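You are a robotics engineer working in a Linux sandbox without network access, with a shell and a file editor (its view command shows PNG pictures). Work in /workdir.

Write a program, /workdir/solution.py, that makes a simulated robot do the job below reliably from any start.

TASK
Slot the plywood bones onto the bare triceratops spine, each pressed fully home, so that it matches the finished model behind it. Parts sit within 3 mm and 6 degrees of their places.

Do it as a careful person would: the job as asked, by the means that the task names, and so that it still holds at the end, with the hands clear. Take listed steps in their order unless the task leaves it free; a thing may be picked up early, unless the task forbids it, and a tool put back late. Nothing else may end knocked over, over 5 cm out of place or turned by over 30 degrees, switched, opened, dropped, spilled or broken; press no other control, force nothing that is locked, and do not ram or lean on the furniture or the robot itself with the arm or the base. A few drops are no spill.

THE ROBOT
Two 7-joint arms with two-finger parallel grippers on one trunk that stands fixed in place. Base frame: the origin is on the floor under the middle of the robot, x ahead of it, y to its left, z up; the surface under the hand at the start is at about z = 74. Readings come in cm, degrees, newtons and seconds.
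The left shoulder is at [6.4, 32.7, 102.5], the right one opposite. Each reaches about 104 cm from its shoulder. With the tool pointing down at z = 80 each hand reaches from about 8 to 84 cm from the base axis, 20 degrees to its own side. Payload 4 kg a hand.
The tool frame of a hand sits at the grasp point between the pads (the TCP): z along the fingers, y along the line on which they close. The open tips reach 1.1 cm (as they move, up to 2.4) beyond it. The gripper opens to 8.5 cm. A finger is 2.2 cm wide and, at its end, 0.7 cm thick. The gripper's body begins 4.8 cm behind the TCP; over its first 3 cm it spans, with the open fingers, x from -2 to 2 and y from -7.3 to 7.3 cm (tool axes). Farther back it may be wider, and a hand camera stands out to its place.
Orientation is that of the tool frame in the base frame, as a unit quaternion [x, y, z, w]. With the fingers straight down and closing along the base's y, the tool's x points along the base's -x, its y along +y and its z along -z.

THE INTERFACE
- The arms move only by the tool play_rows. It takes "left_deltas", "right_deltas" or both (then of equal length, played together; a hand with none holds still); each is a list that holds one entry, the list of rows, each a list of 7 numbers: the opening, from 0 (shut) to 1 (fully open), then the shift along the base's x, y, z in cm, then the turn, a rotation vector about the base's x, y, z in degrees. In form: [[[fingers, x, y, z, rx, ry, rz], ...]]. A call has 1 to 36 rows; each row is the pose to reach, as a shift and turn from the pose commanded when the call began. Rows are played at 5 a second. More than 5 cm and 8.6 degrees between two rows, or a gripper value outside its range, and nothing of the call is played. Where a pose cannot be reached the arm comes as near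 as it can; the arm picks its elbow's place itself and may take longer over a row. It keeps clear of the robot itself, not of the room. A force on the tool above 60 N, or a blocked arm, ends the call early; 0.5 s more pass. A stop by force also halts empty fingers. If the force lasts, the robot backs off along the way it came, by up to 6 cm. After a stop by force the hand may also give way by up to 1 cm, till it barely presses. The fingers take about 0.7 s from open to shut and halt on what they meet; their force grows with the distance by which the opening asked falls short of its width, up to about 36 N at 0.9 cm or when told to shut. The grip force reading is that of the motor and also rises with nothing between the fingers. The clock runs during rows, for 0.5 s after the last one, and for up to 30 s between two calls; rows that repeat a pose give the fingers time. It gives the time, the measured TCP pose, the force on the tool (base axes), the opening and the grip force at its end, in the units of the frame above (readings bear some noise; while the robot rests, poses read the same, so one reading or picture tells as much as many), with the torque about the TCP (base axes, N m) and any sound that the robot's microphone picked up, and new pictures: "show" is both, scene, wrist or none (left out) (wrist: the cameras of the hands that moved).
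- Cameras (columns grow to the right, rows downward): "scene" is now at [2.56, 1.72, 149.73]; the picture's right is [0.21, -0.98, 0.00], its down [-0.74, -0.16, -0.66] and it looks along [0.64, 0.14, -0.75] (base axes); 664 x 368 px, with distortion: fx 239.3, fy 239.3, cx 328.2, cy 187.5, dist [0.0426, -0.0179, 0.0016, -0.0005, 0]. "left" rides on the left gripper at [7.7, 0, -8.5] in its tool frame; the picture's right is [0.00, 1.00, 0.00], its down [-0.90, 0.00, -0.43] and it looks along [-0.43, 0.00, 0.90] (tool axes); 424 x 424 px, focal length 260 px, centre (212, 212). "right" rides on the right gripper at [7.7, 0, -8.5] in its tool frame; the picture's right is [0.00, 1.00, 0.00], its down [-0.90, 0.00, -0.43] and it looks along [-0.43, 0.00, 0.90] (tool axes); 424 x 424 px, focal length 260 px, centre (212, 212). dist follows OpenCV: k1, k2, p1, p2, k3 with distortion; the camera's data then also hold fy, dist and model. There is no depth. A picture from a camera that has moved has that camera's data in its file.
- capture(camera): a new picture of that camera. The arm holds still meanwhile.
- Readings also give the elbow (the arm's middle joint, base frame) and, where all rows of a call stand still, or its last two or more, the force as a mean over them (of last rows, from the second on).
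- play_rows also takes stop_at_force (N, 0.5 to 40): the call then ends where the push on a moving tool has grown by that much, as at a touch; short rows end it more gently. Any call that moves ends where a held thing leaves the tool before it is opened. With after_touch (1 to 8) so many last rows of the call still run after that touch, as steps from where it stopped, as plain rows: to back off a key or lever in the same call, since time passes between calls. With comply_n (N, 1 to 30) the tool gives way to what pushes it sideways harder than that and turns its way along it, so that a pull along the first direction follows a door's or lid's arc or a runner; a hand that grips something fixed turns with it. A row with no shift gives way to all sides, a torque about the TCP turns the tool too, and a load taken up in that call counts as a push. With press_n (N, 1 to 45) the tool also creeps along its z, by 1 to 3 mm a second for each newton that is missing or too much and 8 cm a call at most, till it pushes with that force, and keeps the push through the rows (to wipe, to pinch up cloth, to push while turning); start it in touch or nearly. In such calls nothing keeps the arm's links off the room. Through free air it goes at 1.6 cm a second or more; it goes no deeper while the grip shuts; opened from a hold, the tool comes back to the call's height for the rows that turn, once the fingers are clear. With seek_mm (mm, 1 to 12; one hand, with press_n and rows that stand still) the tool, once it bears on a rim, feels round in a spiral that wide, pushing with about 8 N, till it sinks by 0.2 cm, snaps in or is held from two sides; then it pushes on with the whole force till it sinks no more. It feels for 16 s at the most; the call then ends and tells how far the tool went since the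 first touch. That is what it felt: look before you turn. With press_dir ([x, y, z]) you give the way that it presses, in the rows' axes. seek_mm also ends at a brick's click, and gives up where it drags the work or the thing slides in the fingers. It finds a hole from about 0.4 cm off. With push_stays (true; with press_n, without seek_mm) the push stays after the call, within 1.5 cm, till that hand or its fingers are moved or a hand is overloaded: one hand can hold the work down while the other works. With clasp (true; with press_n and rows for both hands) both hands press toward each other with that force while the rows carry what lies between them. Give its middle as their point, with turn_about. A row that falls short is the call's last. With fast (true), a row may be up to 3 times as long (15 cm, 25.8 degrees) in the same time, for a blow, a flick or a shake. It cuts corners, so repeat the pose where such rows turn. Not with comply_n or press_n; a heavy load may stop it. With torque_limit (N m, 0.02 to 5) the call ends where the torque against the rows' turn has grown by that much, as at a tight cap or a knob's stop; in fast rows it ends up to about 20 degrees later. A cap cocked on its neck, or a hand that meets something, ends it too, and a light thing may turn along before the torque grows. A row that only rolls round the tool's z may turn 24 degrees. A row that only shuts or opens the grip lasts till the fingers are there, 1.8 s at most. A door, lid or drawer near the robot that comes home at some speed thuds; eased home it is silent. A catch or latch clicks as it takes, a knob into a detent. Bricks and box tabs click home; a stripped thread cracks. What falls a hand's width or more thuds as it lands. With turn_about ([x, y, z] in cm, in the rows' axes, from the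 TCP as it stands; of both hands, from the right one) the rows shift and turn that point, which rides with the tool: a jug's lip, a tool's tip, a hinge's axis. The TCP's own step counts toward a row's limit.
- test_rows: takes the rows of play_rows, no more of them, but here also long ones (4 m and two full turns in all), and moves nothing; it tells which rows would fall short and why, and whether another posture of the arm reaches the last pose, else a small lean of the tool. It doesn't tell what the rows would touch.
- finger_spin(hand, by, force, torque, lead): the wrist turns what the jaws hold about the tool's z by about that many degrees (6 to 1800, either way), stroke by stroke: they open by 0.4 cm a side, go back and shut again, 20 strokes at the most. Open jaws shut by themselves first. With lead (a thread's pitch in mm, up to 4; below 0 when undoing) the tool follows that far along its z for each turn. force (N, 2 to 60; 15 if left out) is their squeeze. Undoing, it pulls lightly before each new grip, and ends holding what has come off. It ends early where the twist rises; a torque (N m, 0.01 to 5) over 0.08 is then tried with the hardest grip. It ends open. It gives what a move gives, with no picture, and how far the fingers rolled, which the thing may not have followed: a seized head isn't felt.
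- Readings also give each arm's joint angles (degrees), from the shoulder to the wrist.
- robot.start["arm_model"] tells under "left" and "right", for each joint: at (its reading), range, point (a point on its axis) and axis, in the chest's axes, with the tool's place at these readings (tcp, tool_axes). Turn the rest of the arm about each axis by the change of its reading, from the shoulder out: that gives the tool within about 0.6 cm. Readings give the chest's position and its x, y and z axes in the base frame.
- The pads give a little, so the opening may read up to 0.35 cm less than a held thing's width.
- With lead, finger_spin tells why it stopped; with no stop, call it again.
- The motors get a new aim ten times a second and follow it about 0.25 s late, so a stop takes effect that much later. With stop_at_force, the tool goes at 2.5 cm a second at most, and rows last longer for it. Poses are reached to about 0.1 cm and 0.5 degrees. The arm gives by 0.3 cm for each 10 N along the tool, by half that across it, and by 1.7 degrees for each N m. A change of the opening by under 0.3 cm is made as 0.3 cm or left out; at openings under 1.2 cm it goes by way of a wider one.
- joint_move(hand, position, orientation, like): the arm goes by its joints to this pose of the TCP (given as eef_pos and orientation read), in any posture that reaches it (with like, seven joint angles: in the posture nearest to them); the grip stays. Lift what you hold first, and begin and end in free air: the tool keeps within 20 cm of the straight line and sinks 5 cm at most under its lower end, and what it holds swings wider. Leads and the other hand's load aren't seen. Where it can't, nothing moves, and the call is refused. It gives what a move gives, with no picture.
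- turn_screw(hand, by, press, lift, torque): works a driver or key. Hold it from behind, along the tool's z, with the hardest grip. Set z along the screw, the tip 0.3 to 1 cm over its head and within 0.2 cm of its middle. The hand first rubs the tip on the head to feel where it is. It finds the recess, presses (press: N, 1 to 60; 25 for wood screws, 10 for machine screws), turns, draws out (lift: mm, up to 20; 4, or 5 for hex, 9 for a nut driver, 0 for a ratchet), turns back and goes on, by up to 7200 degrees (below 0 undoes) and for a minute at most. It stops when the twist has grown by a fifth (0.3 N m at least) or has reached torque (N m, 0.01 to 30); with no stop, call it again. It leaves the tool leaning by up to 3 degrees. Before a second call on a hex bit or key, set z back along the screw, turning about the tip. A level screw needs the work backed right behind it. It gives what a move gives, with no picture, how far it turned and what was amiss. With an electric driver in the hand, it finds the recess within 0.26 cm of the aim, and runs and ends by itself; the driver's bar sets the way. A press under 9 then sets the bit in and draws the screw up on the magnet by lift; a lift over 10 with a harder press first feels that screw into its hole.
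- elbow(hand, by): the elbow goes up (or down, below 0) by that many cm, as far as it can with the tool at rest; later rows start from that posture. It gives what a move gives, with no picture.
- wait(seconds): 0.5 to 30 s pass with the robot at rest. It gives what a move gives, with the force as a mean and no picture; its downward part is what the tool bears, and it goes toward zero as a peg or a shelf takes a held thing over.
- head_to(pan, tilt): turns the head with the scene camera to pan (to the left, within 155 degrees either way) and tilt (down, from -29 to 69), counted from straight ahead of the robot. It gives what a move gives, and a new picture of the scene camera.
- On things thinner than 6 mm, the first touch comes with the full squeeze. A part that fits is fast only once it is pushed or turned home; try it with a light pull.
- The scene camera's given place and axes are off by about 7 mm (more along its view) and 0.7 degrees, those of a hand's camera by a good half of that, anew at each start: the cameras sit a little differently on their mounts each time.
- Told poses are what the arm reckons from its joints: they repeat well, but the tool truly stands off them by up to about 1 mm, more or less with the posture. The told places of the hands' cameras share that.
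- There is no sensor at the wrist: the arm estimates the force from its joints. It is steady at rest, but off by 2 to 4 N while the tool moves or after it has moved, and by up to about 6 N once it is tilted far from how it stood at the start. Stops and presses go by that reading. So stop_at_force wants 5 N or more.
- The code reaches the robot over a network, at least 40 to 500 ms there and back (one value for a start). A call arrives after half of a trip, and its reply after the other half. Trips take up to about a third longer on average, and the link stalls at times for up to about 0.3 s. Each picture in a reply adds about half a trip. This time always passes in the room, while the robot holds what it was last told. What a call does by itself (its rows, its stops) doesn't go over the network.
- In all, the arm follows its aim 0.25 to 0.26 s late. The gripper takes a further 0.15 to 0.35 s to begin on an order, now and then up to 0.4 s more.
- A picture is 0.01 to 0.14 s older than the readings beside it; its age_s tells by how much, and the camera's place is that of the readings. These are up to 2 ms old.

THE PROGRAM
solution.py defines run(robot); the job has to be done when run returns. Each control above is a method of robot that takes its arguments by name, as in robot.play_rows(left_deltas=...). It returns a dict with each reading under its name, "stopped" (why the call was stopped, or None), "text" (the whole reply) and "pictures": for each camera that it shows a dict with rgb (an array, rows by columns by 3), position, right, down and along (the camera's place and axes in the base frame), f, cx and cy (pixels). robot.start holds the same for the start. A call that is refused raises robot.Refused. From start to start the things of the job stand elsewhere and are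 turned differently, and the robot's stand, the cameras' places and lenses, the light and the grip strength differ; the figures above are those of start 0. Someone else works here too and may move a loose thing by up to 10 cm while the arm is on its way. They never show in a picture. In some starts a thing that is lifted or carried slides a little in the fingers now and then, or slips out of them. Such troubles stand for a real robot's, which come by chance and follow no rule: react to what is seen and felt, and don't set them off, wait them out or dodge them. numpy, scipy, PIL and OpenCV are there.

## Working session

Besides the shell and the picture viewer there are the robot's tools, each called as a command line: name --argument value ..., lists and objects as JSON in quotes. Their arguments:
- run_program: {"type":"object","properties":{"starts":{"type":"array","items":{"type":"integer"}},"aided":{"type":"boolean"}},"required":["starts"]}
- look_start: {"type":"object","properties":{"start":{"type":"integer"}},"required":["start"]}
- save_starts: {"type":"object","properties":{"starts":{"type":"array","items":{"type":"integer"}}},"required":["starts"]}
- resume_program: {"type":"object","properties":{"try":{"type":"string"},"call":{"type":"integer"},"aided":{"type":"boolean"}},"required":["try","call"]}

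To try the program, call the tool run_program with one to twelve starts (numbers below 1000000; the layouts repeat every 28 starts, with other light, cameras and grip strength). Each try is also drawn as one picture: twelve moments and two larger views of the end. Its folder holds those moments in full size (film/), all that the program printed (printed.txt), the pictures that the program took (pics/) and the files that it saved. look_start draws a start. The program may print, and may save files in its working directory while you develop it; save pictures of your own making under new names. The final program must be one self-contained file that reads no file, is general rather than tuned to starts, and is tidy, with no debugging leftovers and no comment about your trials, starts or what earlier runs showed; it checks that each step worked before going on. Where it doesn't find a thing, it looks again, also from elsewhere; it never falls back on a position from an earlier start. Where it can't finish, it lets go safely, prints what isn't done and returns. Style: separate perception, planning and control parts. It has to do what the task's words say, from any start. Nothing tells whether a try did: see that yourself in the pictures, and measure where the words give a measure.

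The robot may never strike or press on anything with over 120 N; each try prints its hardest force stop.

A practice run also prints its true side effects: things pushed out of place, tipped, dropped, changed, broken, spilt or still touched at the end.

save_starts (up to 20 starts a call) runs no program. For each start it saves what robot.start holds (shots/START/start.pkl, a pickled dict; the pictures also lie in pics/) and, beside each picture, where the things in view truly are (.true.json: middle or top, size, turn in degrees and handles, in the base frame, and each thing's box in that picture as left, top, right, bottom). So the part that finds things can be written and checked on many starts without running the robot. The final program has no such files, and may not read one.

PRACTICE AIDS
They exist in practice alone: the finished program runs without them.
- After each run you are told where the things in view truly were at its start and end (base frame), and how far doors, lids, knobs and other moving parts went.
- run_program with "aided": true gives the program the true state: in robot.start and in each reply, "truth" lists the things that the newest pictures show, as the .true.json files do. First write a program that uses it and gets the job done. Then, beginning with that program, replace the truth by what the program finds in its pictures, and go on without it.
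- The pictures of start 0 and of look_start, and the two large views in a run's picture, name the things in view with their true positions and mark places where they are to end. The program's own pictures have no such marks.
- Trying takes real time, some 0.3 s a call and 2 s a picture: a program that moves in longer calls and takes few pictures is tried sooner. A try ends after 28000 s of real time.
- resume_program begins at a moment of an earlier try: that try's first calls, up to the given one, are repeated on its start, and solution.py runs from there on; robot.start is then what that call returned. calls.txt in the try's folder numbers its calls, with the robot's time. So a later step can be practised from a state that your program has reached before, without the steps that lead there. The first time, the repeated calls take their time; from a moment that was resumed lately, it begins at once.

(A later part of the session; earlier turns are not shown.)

```bash
cd /workdir && ls && wc -l src/* && cat src/00_head.py src/10_geometry.py src/20_kit.py src/25_hand.py
```

```text
dev
pics
runs
shots
solution.py
src
start0
v
   19 src/00_head.py
  130 src/10_geometry.py
  180 src/20_kit.py
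   58 src/25_hand.py
  322 src/30_perception.py
  127 src/35_estimation.py
  412 src/40_planning.py
  119 src/50_control.py
  284 src/60_job.py
 1651 total
"""Slots the plywood bones of a triceratops kit onto its spine, as the finished model shows them.

Lengths are in cm, angles in degrees and forces in newtons. Poses are 4 x 4 matrices.
"""
import functools
import itertools

import cv2
import numpy as np
from scipy.spatial import cKDTree
from scipy.spatial.transform import Rotation

HANDS = ("left", "right")
OTHER = {"left": "right", "right": "left"}
UP = np.array([0.0, 0.0, 1.0])


class Trouble(Exception):
    """A step did not work."""
# ======================================================================================
# Geometry
# ======================================================================================

def pose(position=(0, 0, 0), axes=None, yaw=0.0):
    result = np.eye(4)
    result[:3, :3] = turn(UP * yaw) if axes is None else axes
    result[:3, 3] = position
    return result


def turn(vector):
    return cv2.Rodrigues(np.radians(np.asarray(vector, float)))[0]


def turn_vector(axes):
    return Rotation.from_matrix(axes).as_rotvec(degrees=True)


def inverse(frame):
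    return pose(-frame[:3, :3].T @ frame[:3, 3], frame[:3, :3].T)


def transform(frame, points):
    return np.asarray(points, float) @ frame[:3, :3].T + frame[:3, 3]


def shifted(frame, shift):
    return pose(frame[:3, 3] + shift, frame[:3, :3])


def turned_about(frame, vector, pivot):
    axes = turn(vector)
    return pose(pivot - axes @ pivot, axes) @ frame


def deviation(a, b):
    """Shift and rotation vector that lead from pose a to pose b, in the axes of a."""
    step = inverse(a) @ b
    return np.r_[step[:3, 3], turn_vector(step[:3, :3])]


def separation(a, b):
    """Distance and angle between two poses."""
    step = deviation(a, b)
    return np.linalg.norm(step[:3]), np.linalg.norm(step[3:])


def unit(vector):
    return vector / max(np.linalg.norm(vector), 1e-9)


def wrapped(angle):
    return (angle + 180) % 360 - 180


def bearing(vector):
    return np.degrees(np.arctan2(vector[1], vector[0]))


class Link:
    """One pose in a chain of poses; a fit may adjust it."""

    def __init__(self, value=None):
        self.pose = np.eye(4) if value is None else np.array(value, float)


def composed(chain):
    result = np.eye(4)
    for link in chain:
        result = result @ link.pose
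    return result


DOT_SPACING = 0.15


class Plate:
    """An outline in the x-z plane with a thickness along y."""

    def __init__(self, outline, thickness, colour, rim="rim"):
        corners = np.array(outline, float)
        following = np.roll(corners, -1, 0)
        if np.sum(corners[:, 0] * following[:, 1] - corners[:, 1] * following[:, 0]) < 0:
            corners = corners[::-1]
        self.outline, self.thickness, self.colour, self.rim = corners, thickness, colour, rim
        sides = np.roll(corners, -1, 0) - corners
        lengths = np.linalg.norm(sides, axis=1)
        count = len(corners)
        first, second = np.arange(count), (np.arange(count) + 1) % count
        self.points = np.vstack([np.insert(corners, 1, y, 1) for y in (-thickness / 2, thickness / 2)])
        self.quads = np.c_[first, second, second + count, first + count]
        self.normals = np.vstack([np.c_[sides[:, 1], 0 * lengths, -sides[:, 0]] / lengths[:, None],
                                  [0, -1, 0], [0, 1, 0]])
        self.anchors = np.r_[first, 0, count]
        self.low, self.high = self.points.min(0), self.points.max(0)
        self.middle = (self.low + self.high) / 2
        spacing = 0.25 if thickness < 1 else 0.7
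        self.border = np.vstack([np.linspace(a, a + side, int(length / spacing) + 1, endpoint=False)
                                 for a, side, length in zip(corners, sides, lengths)])
        levels = np.linspace(-thickness / 2, thickness / 2, int(thickness / spacing) + 2)
        face = self.inner_points(2 * spacing)
        self.cloud = np.vstack([np.insert(self.border, 1, y, 1) for y in levels]
                               + [np.insert(face, 1, y, 1) for y in levels[[0, -1]]])

    def dots(self):
        """A fine grid over the plate's middle plane."""
        return np.insert(np.array([p for p in self.grid(DOT_SPACING) if self.depth(p) > 0]), 1, 0, 1)

    def depth(self, point):
        """How far a point (x, z) lies inside the outline."""
        return cv2.pointPolygonTest(self.outline.astype(np.float32), (float(point[0]), float(point[1])), True)

    def grid(self, spacing, margin=0.0):
        xs, zs = (np.arange(self.low[i] - margin + spacing / 2, self.high[i] + margin, spacing) for i in (0, 2))
        return np.array(list(itertools.product(xs, zs))).reshape(-1, 2)

    def inner_points(self, spacing):
        return np.array([p for p in self.grid(spacing) if self.depth(p) > 0.1]).reshape(-1, 2)


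def block(length, width, height, colour):
    return Plate([(-length / 2, 0), (length / 2, 0), (length / 2, height), (-length / 2, height)],
                 width, colour, colour)


def mirrored(half):
    """A whole outline from the half that runs from the middle line back to it."""
    return half + [(-x, z) for x, z in half[-2:0:-1]]
# ======================================================================================
# The kit: shapes of its pieces, how they stand in their holders and how they join
# ======================================================================================

TABLE_HEIGHT = 74.0
PLINTH_HEIGHT = 9.0
PLY = 0.6
HOLDER_FLOOR = 0.7
HOLDER_DEPTH = 1.1
JOINT_OVERLAP = 2.3


def bone(slot_top, flank, colour):
    """A symmetric bone: the slot at its middle, one flank, and the tab on top."""
    slot = [(0, slot_top + 0.05), (0.33, slot_top + 0.05), (0.33, slot_top - 0.77), (0.48, slot_top - 1.03)]
    tab = [(0.78, slot_top + 1.72), (0.69, slot_top + 3.12), (0, slot_top + 3.31)]
    return Plate(mirrored(slot + flank + tab), PLY, colour)


GIRDLE = [(1.24, 0.93), (2.21, 0.02), (4.5, 0.02), (4.5, 2.0), (3.95, 2.0), (3.83, 1.7), (3.83, 0.99),
          (3.18, 0.99), (3.18, 1.72), (3.05, 2.0), (2.6, 2.0)]
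SHAPES = {
    "hip bone": bone(2.0, GIRDLE + [(1.89, 3.43)], "brown"),
    "shoulder bone": bone(2.0, GIRDLE + [(1.26, 3.45)], "yellow"),
    "short rib": bone(2.2, [(0.85, 1.29), (1.16, 1.53), (1.41, 1.36), (1.45, 0.89), (1.32, 0.44), (1.1, 0.18),
                            (1.21, 0), (1.67, 0), (2.02, 0.5), (2.26, 1.26), (2.23, 2.2), (2.01, 2.91),
                            (1.51, 3.46)], "pale"),
    "middle rib": bone(3.6, [(0.88, 2.72), (1.46, 2.93), (1.72, 2.72), (1.86, 1.97), (1.8, 0.99), (1.52, 0.16),
                             (1.62, 0), (2.08, 0), (2.35, 0.7), (2.62, 1.65), (2.66, 2.7), (2.6, 3.5),
                             (2.36, 4.22), (1.93, 4.67)], "pale"),
    "long rib": bone(5.2, [(0.99, 4.36), (1.62, 4.53), (1.94, 4.31), (2.12, 3.5), (2.15, 1.99), (2.02, 0.87),
                           (1.81, 0.18), (1.92, 0), (2.38, 0), (2.64, 0.9), (2.89, 2.18), (2.97, 3.77),
                           (2.89, 4.93), (2.61, 5.76), (2.19, 6.22)], "pale"),
    "frill": Plate(mirrored([(0, 1.15), (0.33, 1.15), (0.33, 0.27), (0.46, 0), (1.38, 0), (2.58, 1.28), (2.49, 2.18),
                             (2.98, 2.9), (2.5, 3.61), (2.59, 4.5), (1.82, 4.87), (1.51, 5.66), (0.67, 5.61),
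                             (0, 6.08)]), PLY, "orange"),
    "foreleg": Plate([(-2.25, 6.09), (-1.43, 5.96), (-1.27, 6.23), (-1.27, 7.2), (-0.61, 7.2), (-0.61, 6.22),
                      (-0.5, 6.0), (-0.29, 5.97), (-0.43, 3.31), (-0.06, 1.32), (-0.34, 0), (2.27, 0), (2.16, 0.51),
                      (1.1, 1.01), (1.04, 3.38), (1.44, 5.76), (1.25, 7.24), (1.03, 8.18), (0.5, 8.87),
                      (-0.36, 9.15), (-1.22, 9.04), (-1.91, 8.53), (-2.29, 7.71)], PLY, "blue"),
    "hind leg": Plate([(2.35, 6.41), (2.45, 7.88), (2.17, 8.83), (1.44, 9.48), (0.32, 9.82), (-0.88, 9.6),
                       (-1.65, 9.05), (-2.08, 8.13), (-2.34, 6.26), (-1.95, 3.53), (-2.35, 1.04), (-2.49, -0.05),
                       (0.39, -0.05), (0.36, 0.35), (-0.91, 0.86), (-0.3, 3.62), (0.33, 6.36), (0.44, 6.36),
                       (0.55, 6.62), (0.55, 7.67), (1.22, 7.67), (1.22, 6.6), (1.35, 6.32)], PLY, "green"),
}
RIBS = ("short rib", "middle rib", "long rib")

# Where (x, z) each piece meets the floor of the slot that takes it, and those floors.
SLOT_ENDS = {"hip bone": (0, 2.0), "shoulder bone": (0, 2.0), "short rib": (0, 2.2), "middle rib": (0, 3.6),
             "long rib": (0, 5.2), "frill": (0, 1.1), "foreleg": (-0.94, 7.17), "hind leg": (0.89, 7.64)}
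SPINE_SLOTS = [(-7.0, 11.48), (-4.2, 11.57), (-1.4, 11.56), (1.4, 11.27), (4.2, 10.98), (7.6, 10.19)]
LEG_SLOT = (3.5, 1.05)
CARRIERS = {"hind leg": ("hip bone", 0), "foreleg": ("shoulder bone", 4)}


def spine_outline():
    back = np.array([(-16.3, 7.96), (-12.6, 10.32), (-10.53, 11.59), (-9.09, 12.3), (-7.5, 12.58), (-5.51, 12.72),
                     (-2.75, 12.79), (0, 12.66), (2.76, 12.33), (5.93, 11.75), (8.1, 11.34)])
    corners = [tuple(p) for p in back if min(abs(p[0] - x) for x, _ in SPINE_SLOTS) > 0.55]
    for (x, floor), side in itertools.product(SPINE_SLOTS, (-1, 1)):
        top = np.interp(x + side * 0.48, *back.T)
        corners += [(x + side * 0.48, top), (x + side * 0.321, top - 0.27), (x + side * 0.32, floor - 0.02)]
    head = [(9.63, 11.48), (10.31, 11.88), (13.05, 13.56), (13.17, 13.47), (11.02, 10.96), (12.63, 9.97),
            (13.85, 11.1), (13.74, 9.35), (14.94, 8.15), (14.83, 6.94), (13.89, 7.65), (12.35, 7.65), (13.91, 6.98),
            (13.42, 6.45), (10.19, 6.95), (9.05, 8.3), (8.23, 8.83)]
    belly = [(5.36, 9.47), (2.67, 9.92), (-0.08, 10.26), (-2.57, 10.39), (-5.59, 10.29), (-8.07, 10.08),
             (-10.16, 9.64), (-12.58, 8.71), (-16.27, 7.52)]
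    return sorted(corners) + head + belly


BASE_OFFSET = -0.5
POST = block(0.44, 0.44, 7.4, "brown")
STAND = [(block(30, 14, 2.6, "wood"), (BASE_OFFSET, 0, 0)), (Plate(spine_outline(), PLY, "pale"), (0, 0, 0)),
         (POST, (-5.6, 0, 2.6)), (POST, (2.8, 0, 2.6))]
BOARDS = {"bone holder": [(block(19, 11.6, 1.8, "wood"), (0, 0, 0))],
          "leg holder": [(block(16, 7.8, 1.8, "wood"), (0, 0, 0))],
          "spine": STAND, "finished model": STAND}
STOCK = {"bone holder": [("hip bone", 4.0, 4.4), ("shoulder bone", 4.0, 0), ("frill", 4.5, -4.4),
                         ("long rib", -5.5, 4.4), ("middle rib", -4.8, 0), ("short rib", -4.8, -4.4)],
         "leg holder": [("hind leg", 4, 2.5), ("hind leg", -4, 2.5), ("foreleg", 4, -2.5), ("foreleg", -4, -2.5)]}


def slot_end(kind):
    x, z = SLOT_ENDS[kind]
    return np.array([x, 0, z], float)


def seat_on_spine(kind, slot):
    """The pose, in the spine's frame, of a bone that is home in that slot."""
    x, floor = SPINE_SLOTS[slot]
    return pose((x, 0, floor), yaw=90) @ pose(-slot_end(kind))


def seat_of_leg(kind, side):
    """The pose, in the spine's frame, of a leg that is home on that side."""
    carrier = seat_on_spine(*CARRIERS[kind])
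    return pose(transform(carrier, (side * LEG_SLOT[0], 0, LEG_SLOT[1])) - slot_end(kind))


def seats(ribs):
    """Every piece's kind and seat, in an order that leaves the fingers room."""
    return ([(kind, seat_on_spine(kind, slot)) for kind, slot in CARRIERS.values()]
            + [(kind, seat_of_leg(kind, side)) for kind in CARRIERS for side in (1, -1)]
            + [(kind, seat_on_spine(kind, slot)) for kind, slot in [*zip(ribs, (1, 2, 3)), ("frill", 5)]])


def equivalents(kind, frame):
    """The poses in which a piece looks the same as at this one."""
    return [frame] if kind in CARRIERS else [frame, frame @ pose(yaw=180)]


class Body:
    """A plate that hangs on a chain of links."""

    def __init__(self, plate, chain):
        self.plate, self.chain = plate, chain

    @property
    def pose(self):
        return composed(self.chain)


class Piece(Body):
    """A bone or leg. Its last link is its pose in whatever carries it."""

    def __init__(self, kind, carrier, frame):
        super().__init__(SHAPES[kind], [])
        self.kind, self.link, self.carrier, self.seat = kind, Link(), None, None
        self.put(carrier, frame)

    def put(self, carrier, frame):
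        self.carrier, self.link.pose = carrier, np.array(frame)
        self.chain = [carrier.link, self.link]

    def pass_to(self, carrier):
        self.put(carrier, inverse(carrier.link.pose) @ self.pose)


class Board:
    """A holder, a stand or the table, with what is fixed to it. origin is where it belongs."""

    def __init__(self, name, height=TABLE_HEIGHT):
        self.name, self.height, self.link = name, height, Link()
        self.found, self.origin, self.not_at = False, None, []
        self.fixed = [Body(plate, [self.link, Link(pose(at))]) for plate, at in BOARDS.get(name, [])]

    def level(self):
        now = self.link.pose
        self.link.pose = pose((now[0, 3], now[1, 3], self.height), yaw=bearing(now[:, 0]))


class World:
    """What the robot believes to be where."""

    def __init__(self):
        self.table, self.table_top = Board("table"), None
        self.holders = [Board(name) for name in STOCK]
        self.spine = Board("spine")
        self.model = Board("finished model", TABLE_HEIGHT + PLINTH_HEIGHT)
        self.boards = [*self.holders, self.spine, self.model]
        self.pieces = [Piece(kind, holder, pose((x, y, HOLDER_FLOOR)))
                       for holder in self.holders for kind, x, y in STOCK[holder.name]]
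        self.dress_model(RIBS)

    def dress_model(self, ribs):
        self.model.fixed[len(STAND):] = [Piece(kind, self.model, seat) for kind, seat in seats(ribs)]

    def inside_table(self, point):
        """How far a point lies within the edges of the table."""
        return cv2.pointPolygonTest(self.table_top, (float(point[0]), float(point[1])), True)

    def on(self, carrier):
        return [piece for piece in self.pieces if piece.carrier is carrier]

    def group(self, board):
        return board.fixed + self.on(board)

    def bodies(self):
        fixed = [body for board in self.boards if board.found for body in board.fixed]
        return fixed + [piece for piece in self.pieces if piece.carrier.found]
# ======================================================================================
# The hand's shape
# ======================================================================================

FULL_GAP = 8.5
CAMERA_PLACE = np.array([7.68, 0, -8.45])
CAMERA_AXES = turn((0, -25.47, 0)) @ turn((0, 0, 90))
CAMERA = pose(CAMERA_PLACE, CAMERA_AXES)


def tip_reach(gap):
    """How far the fingertips stand out beyond the TCP."""
    return np.sqrt(5.715 ** 2 - (gap / 2 - 0.49) ** 2) - 3.27


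class HandShape:
    """The gripper at some opening, as prisms along the tool's x."""

    def __init__(self, gap):
        pad, tip = gap / 2, tip_reach(gap)
        knuckle = np.interp(gap, (0, FULL_GAP), (6.1, 6.9)), np.interp(gap, (0, FULL_GAP), (-6.3, -8.9))

        def box(y0, y1, z0, z1):
            return [(y0, z0), (y1, z0), (y1, z1), (y0, z1)]

        finger = [(1.1, box(pad, pad + 0.7, tip - 3.8, tip)),
                  (1.0, box(pad + 0.1, pad + 1.3, tip - 4.4, tip - 0.6)),
                  (1.4, [(pad + 0.1, tip - 5.2), (pad + 3.1, tip - 5.8), (pad + 2.9, tip - 4.5), (pad + 0.1, tip - 3.8)]),
                  (1.4, [(pad + 1.5, tip - 5.6), (knuckle[0] - 1.2, knuckle[1] - 1.2), knuckle, (pad + 3.0, tip - 4.6)]),
                  (1.9, [(0.6, -8.0), (2.0, -8.0), (pad + 1.5, tip - 5.3), (pad + 0.1, tip - 5.3)])]
        prisms = [(-w, w, [(side * y, z) for y, z in corners][::side]) for w, corners in finger for side in (1, -1)]
        prisms += [(-2.0, 2.0, box(-knuckle[0], knuckle[0], -9.5, knuckle[1])), (-2.0, 2.0, box(-3.2, 3.2, -9, -5.7))]
        self.seen_by_own_camera = len(prisms)
        prisms += [(-3.8, 3.8, box(-4.3, 4.3, -14, -7.8)), (-4.6, 4.6, box(-4.6, 4.6, -31, -14)),
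                   (-5.4, 10.2, box(-2.3, 2.3, -12.2, -7.4)), (0, 8.2, box(-5, 5, -17.5, -12.5))]
        self.corners = np.array([[(x, y, z) for x in (x0, x1) for y, z in profile] for x0, x1, profile in prisms])
        profiles = self.corners[:, :4]
        sides = np.cross(np.roll(profiles, -1, 1) - profiles, (1, 0, 0))
        ends = np.broadcast_to([(-1.0, 0, 0), (1.0, 0, 0)], (len(prisms), 2, 3))
        self.normals = np.concatenate([sides / np.linalg.norm(sides, axis=2, keepdims=True), ends], 1)
        self.offsets = (self.normals * self.corners[:, [0, 1, 2, 3, 0, 4]]).sum(2)

    def clearance(self, tool, points):
        """The least distance from the hand at this pose to the points."""
        local = transform(inverse(tool), points)
        local = local[(local[:, 2] < 6) & (np.abs(local[:, 1]) < 11) & (np.abs(local[:, 0] - 2.5) < 11)]
        if not len(local):
            return 3.0
        beyond = (local @ self.normals.reshape(-1, 3).T).reshape(len(local), -1, 6) - self.offsets
        return min(beyond.max(2).min(), 3.0)

    def lowest(self, tool):
        return transform(tool, self.corners)[..., 2].min()


@functools.cache
def hand_shape(gap):
    return HandShape(max(gap, PLY))
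```

```bash
cd /workdir && cat src/30_perception.py src/35_estimation.py
```

```text
# ======================================================================================
# Perception: draw the kit as it is believed to stand and compare that with pictures
# ======================================================================================

FINE = 3
FACES = 5
TOP_FACE, FLAT_FACE = 2, 4
WIDE_STEPS = (12, 9, 6, 4, 3, 2, 2)
NARROW_STEPS = (4, 3, 2, 2)
# Each colour as (log red/green, log blue/green), counted from the colour of the table.
TINTS = {"grey": (0, 0), "wood": (0.23, -0.35), "rim": (0.35, -0.45), "brown": (0.4, -0.45), "pale": (0.04, -0.19),
         "yellow": (0.22, -1.0), "orange": (0.5, -0.72), "green": (-0.38, -0.6), "blue": (-0.52, 0.44)}


def camera_pose(picture):
    axes = np.array([picture["right"], picture["down"], picture["along"]]).T
    return pose(picture["position"], Rotation.from_matrix(axes).as_matrix())


class View:
    """A picture, the camera that took it, and a mask of the pixels that count.

    The camera's pose is the told one, then the error of its mount, then this view's own error.
    """

    def __init__(self, picture, mount):
        self.focal = float(picture["f"])
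        self.centre = np.array([picture["cx"], picture["cy"]]) - 0.5
        rgb = np.asarray(picture["rgb"])
        if picture.get("dist") is not None:
            lens = np.array([[self.focal, 0, self.centre[0]], [0, picture.get("fy", self.focal), self.centre[1]],
                             [0, 0, 1]])
            plain = lens.copy()
            plain[1, 1] = self.focal
            rgb = cv2.undistort(rgb, lens, np.asarray(picture["dist"], float), None, plain)
        self.rgb = rgb.astype(np.float32)
        self.slack = Link()
        self.chain = [Link(camera_pose(picture)), mount, self.slack]
        self.mask = np.zeros(rgb.shape[:2], np.uint8)
        self.mask[4:-4, 4:-4] = 1
        self.maps = {}

    @property
    def pose(self):
        return composed(self.chain)

    def project(self, points):
        seen = transform(inverse(self.pose), points)
        return seen[..., :2] / np.maximum(seen[..., 2:], 1e-3) * self.focal + self.centre

    def sample(self, image, points):
        at = self.project(points).clip(-1e4, 1e4).astype(np.float32)
        return cv2.remap(image, at[..., 0], at[..., 1], cv2.INTER_LINEAR)

    def hide(self, solids, margin):
        """Masks convex solids, each given by its corners."""
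        covered = np.zeros_like(self.mask)
        for corners in solids:
            if transform(inverse(self.pose), corners)[:, 2].min() > 0.5:
                cv2.fillConvexPoly(covered, cv2.convexHull(self.project(corners).astype(np.int32)), 1)
        self.mask[cv2.dilate(covered, np.ones((2 * margin + 1,) * 2, np.uint8)) > 0] = 0
        self.maps = {}

    def likeness(self, colour):
        """How much each pixel looks like that colour: 1 or -1, and 0 where masked."""
        if not self.maps:
            logs = np.log(cv2.GaussianBlur(self.rgb, (0, 0), 0.8) + 3)
            tint = logs[..., [0, 2]] - logs[..., [1]]
            area = np.stack(np.broadcast_arrays(np.arange(38.0, 88)[:, None], np.arange(-50.0, 50), TABLE_HEIGHT), -1)
            table = self.sample(np.dstack([tint, logs[..., 1], self.mask.astype(np.float32)]), area).reshape(-1, 4)
            table = table[table[:, 3] > 0.99]
            if len(table) < 30:
                table = np.dstack([tint, logs[..., 1]]).reshape(-1, 3)
            warmth = table[:, 0] - table[:, 1]
            usual = np.median(table[warmth <= np.quantile(warmth, 0.5)], 0)
            self.maps = {"tint": tint - usual[:2], "light": logs[..., 1] - usual[2]}
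        if colour not in self.maps:
            aim, tint = np.array(TINTS[colour], np.float32), self.maps["tint"]
            strength = np.clip(tint @ aim / max(aim @ aim, 1e-6), 0.65, 1.4)
            miss = np.linalg.norm(tint - strength[..., None] * aim, axis=2) / (0.09 + 0.09 * np.linalg.norm(aim))
            alike = 1 / (1 + miss ** 4)
            if colour == "pale":
                alike *= np.clip(self.maps["light"] / 0.2 + 0.5, 0, 1)
            self.maps[colour] = ((2 * alike - 1) * self.mask).astype(np.float32)
        return self.maps[colour]


def render(view, bodies):
    """Which face of which body shows at each fine pixel (0 for none), and 1 / its depth."""
    size = np.array(view.rgb.shape[1::-1]) * FINE
    nearness, labels = np.zeros(size[::-1], np.float32), np.zeros(size[::-1], np.uint8)
    focal, centre, to_camera = view.focal * FINE, (view.centre + 0.5) * FINE - 0.5, inverse(view.pose)
    for index, body in enumerate(bodies):
        plate, frame = body.plate, to_camera @ body.pose
        points = transform(frame, plate.points)
        if points[:, 2].min() < 1:
            continue
        pixels = points[:, :2] / points[:, 2:] * focal + centre
        low = np.maximum(np.floor(pixels.min(0)), 0).astype(int)
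        high = np.minimum(np.ceil(pixels.max(0)) + 1, size).astype(int)
        if (high <= low).any():
            continue
        count, normals = len(plate.quads), plate.normals @ frame[:3, :3].T
        offsets = (normals * points[plate.anchors]).sum(1)
        faces = np.full((high - low)[::-1], count + 2, np.uint8)
        corners = np.round((pixels - low) * 16).astype(np.int32)
        for face in np.argsort(-np.linalg.norm(points[plate.quads].mean(1), axis=1)):
            if offsets[face] < 0:
                cv2.fillConvexPoly(faces, corners[plate.quads[face]], int(face), 8, 4)
        for side in (0, 1):
            if offsets[count + side] < 0:
                cv2.fillPoly(faces, [corners[side * count:(side + 1) * count]], count + side, 8, 4)

        def per_face(values, dtype=np.float32):
            return cv2.LUT(faces, np.resize(np.append(values, 0), 256).astype(dtype))

        planes, near = normals / np.minimum(offsets, -1e-3)[:, None], 1 / points[:, 2]
        x, y = (((np.arange(low[i], high[i]) - centre[i]) / focal).astype(np.float32) for i in (0, 1))
        here = np.clip(per_face(planes[:, 0]) * x + per_face(planes[:, 1]) * y[:, None] + per_face(planes[:, 2]),
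                       per_face(np.r_[near[plate.quads].min(1), [near.min()] * 2]),
                       per_face(np.r_[near[plate.quads].max(1), [near.max()] * 2]))
        kinds = np.r_[np.arange(count) * (plate.colour == "wood"), FLAT_FACE, FLAT_FACE]
        window = np.s_[low[1]:high[1], low[0]:high[0]]
        in_front = here > nearness[window]
        np.copyto(nearness[window], here, where=in_front)
        np.copyto(labels[window], per_face(kinds + 1 + FACES * index, np.uint8), where=in_front)
    return labels, nearness


def paint(view, bodies, labels, span):
    """The rendered faces in the colours that the picture has there.

    While the poses are rough, narrow faces take their colour from the boards' tops instead.
    """
    height, width = view.mask.shape
    painted = np.zeros_like(view.rgb)
    tops = [FACES * index + 1 + TOP_FACE for index, body in enumerate(bodies) if body.plate.colour == "wood"]
    on_top = np.isin(labels[1::FINE, 1::FINE], tops) & (view.mask > 0)
    wood = np.median(view.rgb[on_top], 0) if on_top.sum() > 50 else np.array([200.0, 150.0, 90.0])
    for label in np.flatnonzero(np.bincount(labels[::FINE, ::FINE].ravel())):
        area = cv2.compare(labels, int(label), cv2.CMP_EQ)
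        x, y, w, h = cv2.boundingRect(area)
        x0, y0 = max(x // FINE - 3, 0), max(y // FINE - 3, 0)
        x1, y1 = min((x + w) // FINE + 4, width), min((y + h) // FINE + 4, height)
        cover = cv2.resize(area[y0 * FINE:y1 * FINE, x0 * FINE:x1 * FINE], (x1 - x0, y1 - y0),
                           interpolation=cv2.INTER_AREA)
        cover = cv2.GaussianBlur(cover.astype(np.float32) / 255, (0, 0), 0.7)[..., None]
        window = np.s_[y0:y1, x0:x1]
        is_board = label and bodies[(label - 1) // FACES].plate.colour == "wood"
        if span > 20 and is_board and label not in tops:
            colour = wood * 0.75
        elif span > 20 and not is_board and label % FACES:
            colour = wood * (0.6, 0.48, 0.45)
        else:
            weight = cover ** 8 * view.mask[window][..., None] + 1e-9
            weighted = view.rgb[window] * weight
            mean = weighted.sum((0, 1)) / weight.sum()
            colour = (cv2.blur(weighted, (span, span)) + 0.02 * mean) / (cv2.blur(weight, (span, span)) + 0.02)[..., None]
        painted[window] += cover * colour
    return painted


class Edges:
    """Points on the edges of one body, and where one view shows each along its normal."""

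    def __init__(self, view, body, points, normals, aims, weights):
        self.view, self.body, self.normals, self.aims, self.weights = view, body, normals, aims, weights
        self.points = transform(inverse(body.pose), points)

    def misses(self):
        return (self.view.project(transform(self.body.pose, self.points)) * self.normals).sum(1) - self.aims

    def agreement(self):
        return self.weights * np.exp(-(self.misses() / 0.9) ** 2)

    def gradients(self, columns):
        """How the misses change with the links that have a place among the columns."""
        points, camera = transform(self.body.pose, self.points), self.view.pose
        seen = transform(inverse(camera), points)
        slope = np.c_[self.normals, -(self.normals * seen[:, :2] / seen[:, 2:]).sum(1)] * self.view.focal / seen[:, 2:]
        slope = slope @ camera[:3, :3].T
        result = np.zeros((len(points), len(columns), 6))
        for sign, chain in ((1, self.body.chain), (-1, self.view.chain)):
            for depth, link in enumerate(chain):
                if link in columns:
                    frame = composed(chain[:depth + 1])
                    twist = np.radians(np.cross(points - frame[:3, 3], slope))
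                    result[:, columns[link]] += sign * np.c_[slope @ frame[:3, :3], twist @ frame[:3, :3]]
        return result.reshape(len(points), -1)


def match(view, bodies, reach):
    """Looks for each drawn edge in the picture, up to that many pixels to either side."""
    labels, nearness = render(view, bodies)
    drawn = paint(view, bodies, labels, 6 * reach + 1)
    coarse, square = labels[1::FINE, 1::FINE], np.ones((3, 3), np.uint8)
    gx, gy = (cv2.Sobel(drawn, cv2.CV_32F, *order) / 8 for order in ((1, 0), (0, 1)))
    xx, xy, yy = (gx * gx).sum(2), (gx * gy).sum(2), (gy * gy).sum(2)
    steepness = np.sqrt(xx + yy)
    ys, xs = np.nonzero((cv2.dilate(coarse, square) != cv2.erode(coarse, square)) & (view.mask > 0) & (steepness > 3))
    if len(xs) < 10:
        return []
    angle = 0.5 * np.arctan2(2 * xy[ys, xs], (xx - yy)[ys, xs])
    pixels, normals = np.c_[xs, ys], np.c_[np.cos(angle), np.sin(angle)]

    def across(image, offsets):
        at = (pixels[:, None] + normals[:, None] * np.asarray(offsets)[:, None]).astype(np.float32)
        return cv2.remap(image, at[..., 0], at[..., 1], cv2.INTER_LINEAR, borderMode=cv2.BORDER_REPLICATE)

    before, at_edge, after = across(steepness, (-1, 0, 1)).T
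    crest = (at_edge >= before) & (at_edge > after)
    if not crest.any():
        return []
    pixels, normals = pixels[crest], normals[crest]
    stride, half = max(0.5, reach / 6), 5
    steps = round(reach / stride)
    soft = [cv2.GaussianBlur(image, (0, 0), stride) if stride > 0.5 else image for image in (drawn, view.rgb)]
    wanted = across(soft[0], np.arange(-half, half + 1) * stride)
    wanted -= wanted.mean(1, keepdims=True)
    seen = across(soft[1], np.arange(-half - steps, half + steps + 1) * stride)
    seen = np.lib.stride_tricks.sliding_window_view(seen, 2 * half + 1, axis=1)
    seen = seen - seen.mean(-1, keepdims=True)
    wanted_power, seen_power = (wanted ** 2).sum((1, 2))[:, None] + 1, (seen ** 2).sum((2, 3)) + 1
    gain = np.clip(np.sqrt(seen_power / wanted_power), 0.6, 1.7)
    scores = 2 * np.einsum("nsck,nkc->ns", seen, wanted) / (seen_power / gain + wanted_power * gain)
    rows, best = np.arange(len(scores)), scores.argmax(1)
    within = (best > 0) & (best < 2 * steps)
    best = best.clip(1, 2 * steps - 1)
    left, peak, right = (scores[rows, best + i] for i in (-1, 0, 1))
    shifts = stride * (best - steps + np.clip(0.5 * (right - left) / np.maximum(2 * peak - left - right, 1e-6), -0.5, 0.5))
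    power = np.minimum(wanted_power[:, 0], seen_power[rows, best])
    weights = within * np.clip((peak - 0.7) / 0.25, 0, 1) * power / (power + 2000)

    around = np.array(list(itertools.product(range(-4, 5, 2), repeat=2)))
    fine = (pixels[:, None] * FINE + 1 + around).clip(0, np.array(labels.shape[::-1]) - 1)
    nearest = fine[rows, nearness[fine[..., 1], fine[..., 0]].argmax(1)]
    owners = (labels[nearest[:, 1], nearest[:, 0]].astype(int) - 1) // FACES
    depths = 1 / np.maximum(nearness[nearest[:, 1], nearest[:, 0]], 1e-3)
    points = transform(view.pose, np.c_[(pixels - view.centre) / view.focal, np.ones(len(rows))] * depths[:, None])
    aims = (pixels * normals).sum(1) + shifts
    return [Edges(view, body, *(values[owners == index] for values in (points, normals, aims, weights)))
            for index, body in enumerate(bodies) if (owners == index).any()]


def fit(scenes, freedom, reaches):
    """Adjusts links so that the bodies of each (view, bodies) lie on their edges in the picture.

    freedom gives for each link how far it may be off: three shifts and three turns.
    """
    columns = {link: index for index, link in enumerate(freedom)}
    before = [link.pose.copy() for link in freedom]
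    firmness = 1 / np.concatenate([np.maximum(spread, 1e-3) for spread in freedom.values()]) ** 2
    found = []
    for reach in reaches:
        found = [edges for view, bodies in scenes for edges in match(view, bodies, reach)]
        for _ in range(4):
            normal = np.diag(firmness)
            pull = np.concatenate([deviation(old, link.pose) for old, link in zip(before, freedom)]) * firmness
            for edges in found:
                misses, gradients = edges.misses(), edges.gradients(columns)
                weights = 0.1 * edges.weights / (1 + (misses / (0.25 * reach)) ** 2) ** 2
                normal += gradients.T @ (gradients * weights[:, None])
                pull += gradients.T @ (weights * misses)
            for link, step in zip(freedom, -np.linalg.solve(normal, pull).reshape(-1, 6)):
                link.pose = link.pose @ pose(step[:3], turn(step[3:]))
    return found


def support(found, bodies, view=None):
    """The share of these bodies' edges that the pictures bear out."""
    values = [edges.agreement() for edges in found if edges.body in bodies and view in (None, edges.view)]
    return sum(value.sum() for value in values) / (sum(len(value) for value in values) + 15)


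def colour_samples(bodies, frame):
    """Points that should show a certain colour, as (point in that frame, colour, weight)."""
    groups = {"wood": [], "surround": [], "ply": []}
    for body in bodies:
        plate, to_frame = body.plate, inverse(frame) @ body.pose
        if plate.colour == "wood":
            length, width, height = plate.high
            for x, y in itertools.product(np.linspace(0.7 - length, length - 0.7, 9), np.linspace(0.7 - width, width - 0.7, 5)):
                groups["wood"].append((transform(to_frame, (x, y, height)), "wood"))
            for share, side in itertools.product(np.linspace(-1, 1, 9), (-1, 1)):
                for x, y in ((share * length, side * (width + 1.8)), (side * (length + 1.8), share * width)):
                    groups["surround"].append((transform(to_frame, (x, y, height / 2)), "grey"))
        elif plate is not POST:
            groups["ply"] += [(transform(to_frame, (x, 0, z)), plate.colour) for x, z in plate.inner_points(1.1)]
    groups = [group for group in groups.values() if group]
    return [(point, colour, 1 / len(group) / len(groups)) for group in groups for point, colour in group]


def search(view, samples, height, low, high, step, count=1):
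    """The level poses within an area that best explain the colours, as (score, pose)."""
    pad = int(max(np.linalg.norm(point[:2]) for point, _, _ in samples) / step) + 2
    xs, ys = (np.arange(-pad, (high[i] - low[i]) / step + pad + 1) * step + low[i] for i in (0, 1))
    shape = len(xs) - 2 * pad, len(ys) - 2 * pad
    keys = [(round(point[2] / step) * step, colour) for point, colour, _ in samples]
    layers = {(z, colour): view.sample(view.likeness(colour), np.stack(np.broadcast_arrays(xs[:, None], ys, height + z), -1))
              for z, colour in set(keys)}
    points, yaws = np.array([point for point, _, _ in samples]), np.arange(0, 360, 5)
    scores = np.zeros((len(yaws), *shape), np.float32)
    for score, yaw in zip(scores, yaws):
        cells = np.round(transform(pose(yaw=yaw), points)[:, :2] / step).astype(int) + pad
        for (i, j), key, (_, _, weight) in zip(cells, keys, samples):
            score += weight * layers[key][i:i + shape[0], j:j + shape[1]]
    results, apart = [], int(3 / step)
    for _ in range(count):
        k, i, j = np.unravel_index(scores.argmax(), scores.shape)
        results.append((float(scores[k, i, j]), pose((xs[i + pad], ys[j + pad], height), yaw=yaws[k])))
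        scores[np.abs(wrapped(yaws - yaws[k])) < 40, max(i - apart, 0):i + apart + 1, max(j - apart, 0):j + apart + 1] = -1
    return results


def colour_score(view, bodies, all_bodies):
    """How well the visible flat faces of these bodies show their colours, from -1 to 1."""
    labels = render(view, all_bodies)[0][1::FINE, 1::FINE]
    total, area = 0.0, 10
    for body in bodies:
        face = (labels == FACES * all_bodies.index(body) + 1 + FLAT_FACE) & (view.mask > 0)
        total, area = total + view.likeness(body.plate.colour)[face].sum(), area + face.sum()
    return total / area


SURE, FAIR = 0.5, 0.38
STANDING = (2, 2, 0.06, 0.1, 0.1, 5)
MOUNT_PLAY = (0.4, 0.4, 0.7, 0.5, 0.5, 0.5)
ARM_PLAY = (0.04, 0.04, 0.04, 0.07, 0.07, 0.07)
PAIR_PLAY = (0.12, 0.12, 0.12, 0.15, 0.15, 0.15)
GRIP_PLAY = (0.6, 0.08, 0.6, 0.5, 8, 0.5)
SEAT_PLAY = (0.05, 0.05, 0.05, 0.7, 0.7, 0.7)


def best_fit(scenes, freedom, guesses, rate, reaches=WIDE_STEPS):
    """Fits from one guess ({link: pose}) after another and keeps the best fit, if it is a fair one."""
    for view, _ in scenes:
        view.slack.pose = np.eye(4)
    before = {link: link.pose for link in freedom}
    best, kept = FAIR, before
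    for guess in guesses:
        for link in freedom:
            link.pose = guess.get(link, before[link])
        rating = rate(fit(scenes, freedom, reaches))
        if rating > best:
            best, kept = rating, {link: link.pose for link in freedom}
        for link in freedom:
            link.pose = kept[link]
        if best > SURE:
            break
    return kept is not before


def board_support(found, group, view=None):
    """A board counts as seen only if both its wood and its plywood are."""
    plywood = support(found, group[1:], view) if len(group) > 1 else 1
    return np.sqrt(support(found, group[:1], view) * plywood)


def table_outline(view):
    """The corners (x, y) of the table's top, from a picture of all of it."""
    xs, ys = np.arange(10.0, 135), np.arange(-95.0, 96)
    grid = np.stack(np.broadcast_arrays(xs[:, None], ys, TABLE_HEIGHT), -1)
    plain = (view.sample(view.likeness("grey"), grid) > 0) & (np.abs(view.sample(view.maps["light"], grid)) < 0.55)
    _, parts = cv2.connectedComponents(cv2.morphologyEx(plain.astype(np.uint8), cv2.MORPH_OPEN, np.ones((5, 5))))
    middle = parts[30:75, 60:130]
    rows, columns = np.nonzero(parts == np.bincount(middle[middle > 0], minlength=1).argmax())
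    return cv2.convexHull(np.c_[xs[rows], ys[columns]].astype(np.float32))[:, 0]


def survey(world, view):
    """Finds roughly where the boards stand, in a picture of the whole table."""
    if world.table_top is None:
        world.table_top = table_outline(view)
    low, high = world.table_top.min(0), world.table_top.max(0)
    for board in [world.spine, *world.holders, world.model]:
        group = world.group(board)
        if not board.found:
            area = ((high[0] - 40, low[1]), (high[0] + 5, high[1])) if board is world.model else (low, (88, high[1]))
            for score, place in search(view, colour_samples(group, board.link.pose), board.height, *area, 1.0, 10):
                fresh = all(separation(place, old)[0] > 6 for old in board.not_at)
                if score > 0.1 and fresh and (board is world.model or world.inside_table(place[:3, 3]) > 7):
                    board.link.pose, board.found = place, True
                    break
        if board.found:
            view.hide([transform(body.pose, body.plate.points) for body in group], 1)


def board_guesses(world, board, view):
    """Where a board was, and then where the colours suggest that it is now."""
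    was = board.link.pose
    samples = colour_samples(world.group(board), was)
    yield {board.link: was}
    for _, place in search(view, samples, board.height, was[:2, 3] - 13, was[:2, 3] + 13, 0.5, 3):
        yield {board.link: place}
        if board not in world.holders:
            yield {board.link: place @ pose((2 * BASE_OFFSET, 0, 0), yaw=180)}


def locate(world, board, view, play):
    """Measures where a board stands, if the view shows it."""
    group = world.group(board)
    board.level()
    was = board.link.pose
    seen = best_fit([(view, group)], {board.link: STANDING, view.slack: play}, board_guesses(world, board, view),
                    lambda found: board_support(found, group))
    if seen and (board.origin is None or separation(was, board.link.pose)[0] > 2):
        board.origin = board.link.pose
    return seen


def calibrate(world, mount, sightings):
    """Measures a camera's mount from (view, board) pairs in which the boards stood still."""
    scenes = [(view, world.group(board)) for view, board in sightings]
    freedom = {mount: MOUNT_PLAY, **{board.link: STANDING for _, board in sightings},
               **{view.slack: ARM_PLAY for view, _ in sightings}}
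    return best_fit(scenes, freedom, [{}], lambda found: min(board_support(found, group, view) for view, group in scenes))


def rib_evidence(world, view):
    """For each order of the ribs, how well the finished model in this view bears it out."""
    evidence = {}
    for ribs in itertools.permutations(RIBS):
        world.dress_model(ribs)
        found = match(view, world.model.fixed, 2)
        evidence[ribs] = sum((edges.agreement() - 0.4).sum() for edges in found)
    return evidence


def gauge(world, piece, own, other):
    """Measures the spine and a piece held over it, with the holding hand's camera and the other's."""
    spine, mounted = world.group(world.spine), world.on(world.spine)
    world.spine.level()
    for bone in mounted:
        bone.link.pose = bone.seat
    freedom = {world.spine.link: STANDING, piece.link: GRIP_PLAY, other.slack: PAIR_PLAY,
               **{bone.link: SEAT_PLAY for bone in mounted}}
    guesses = [{piece.link: piece.link.pose @ pose((x, 0, z), turn((0, angle, 0)))}
               for x, z, angle in ((0, 0, 0), (0, -1, 0), (0, 0, 14), (0, 0, -14), (1.2, 0, 0), (-1.2, 0, 0))]
    return best_fit([(view, spine + [piece]) for view in (own, other)], freedom, guesses,
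                    lambda found: min(board_support(found, spine), 1.2 * support(found, [piece])))


def gauge_seated(world, piece, view):
    """Measures how a released piece sits on the spine."""
    spine = world.group(world.spine)
    freedom = {world.spine.link: STANDING, piece.link: (0.1, 0.1, 0.6, 1, 4, 1), view.slack: PAIR_PLAY}
    guesses = [{piece.link: shifted(piece.link.pose, UP * height)} for height in (0, 1.2)]
    return best_fit([(view, spine)], freedom, guesses,
                    lambda found: min(board_support(found, spine), 1.2 * support(found, [piece])))
```

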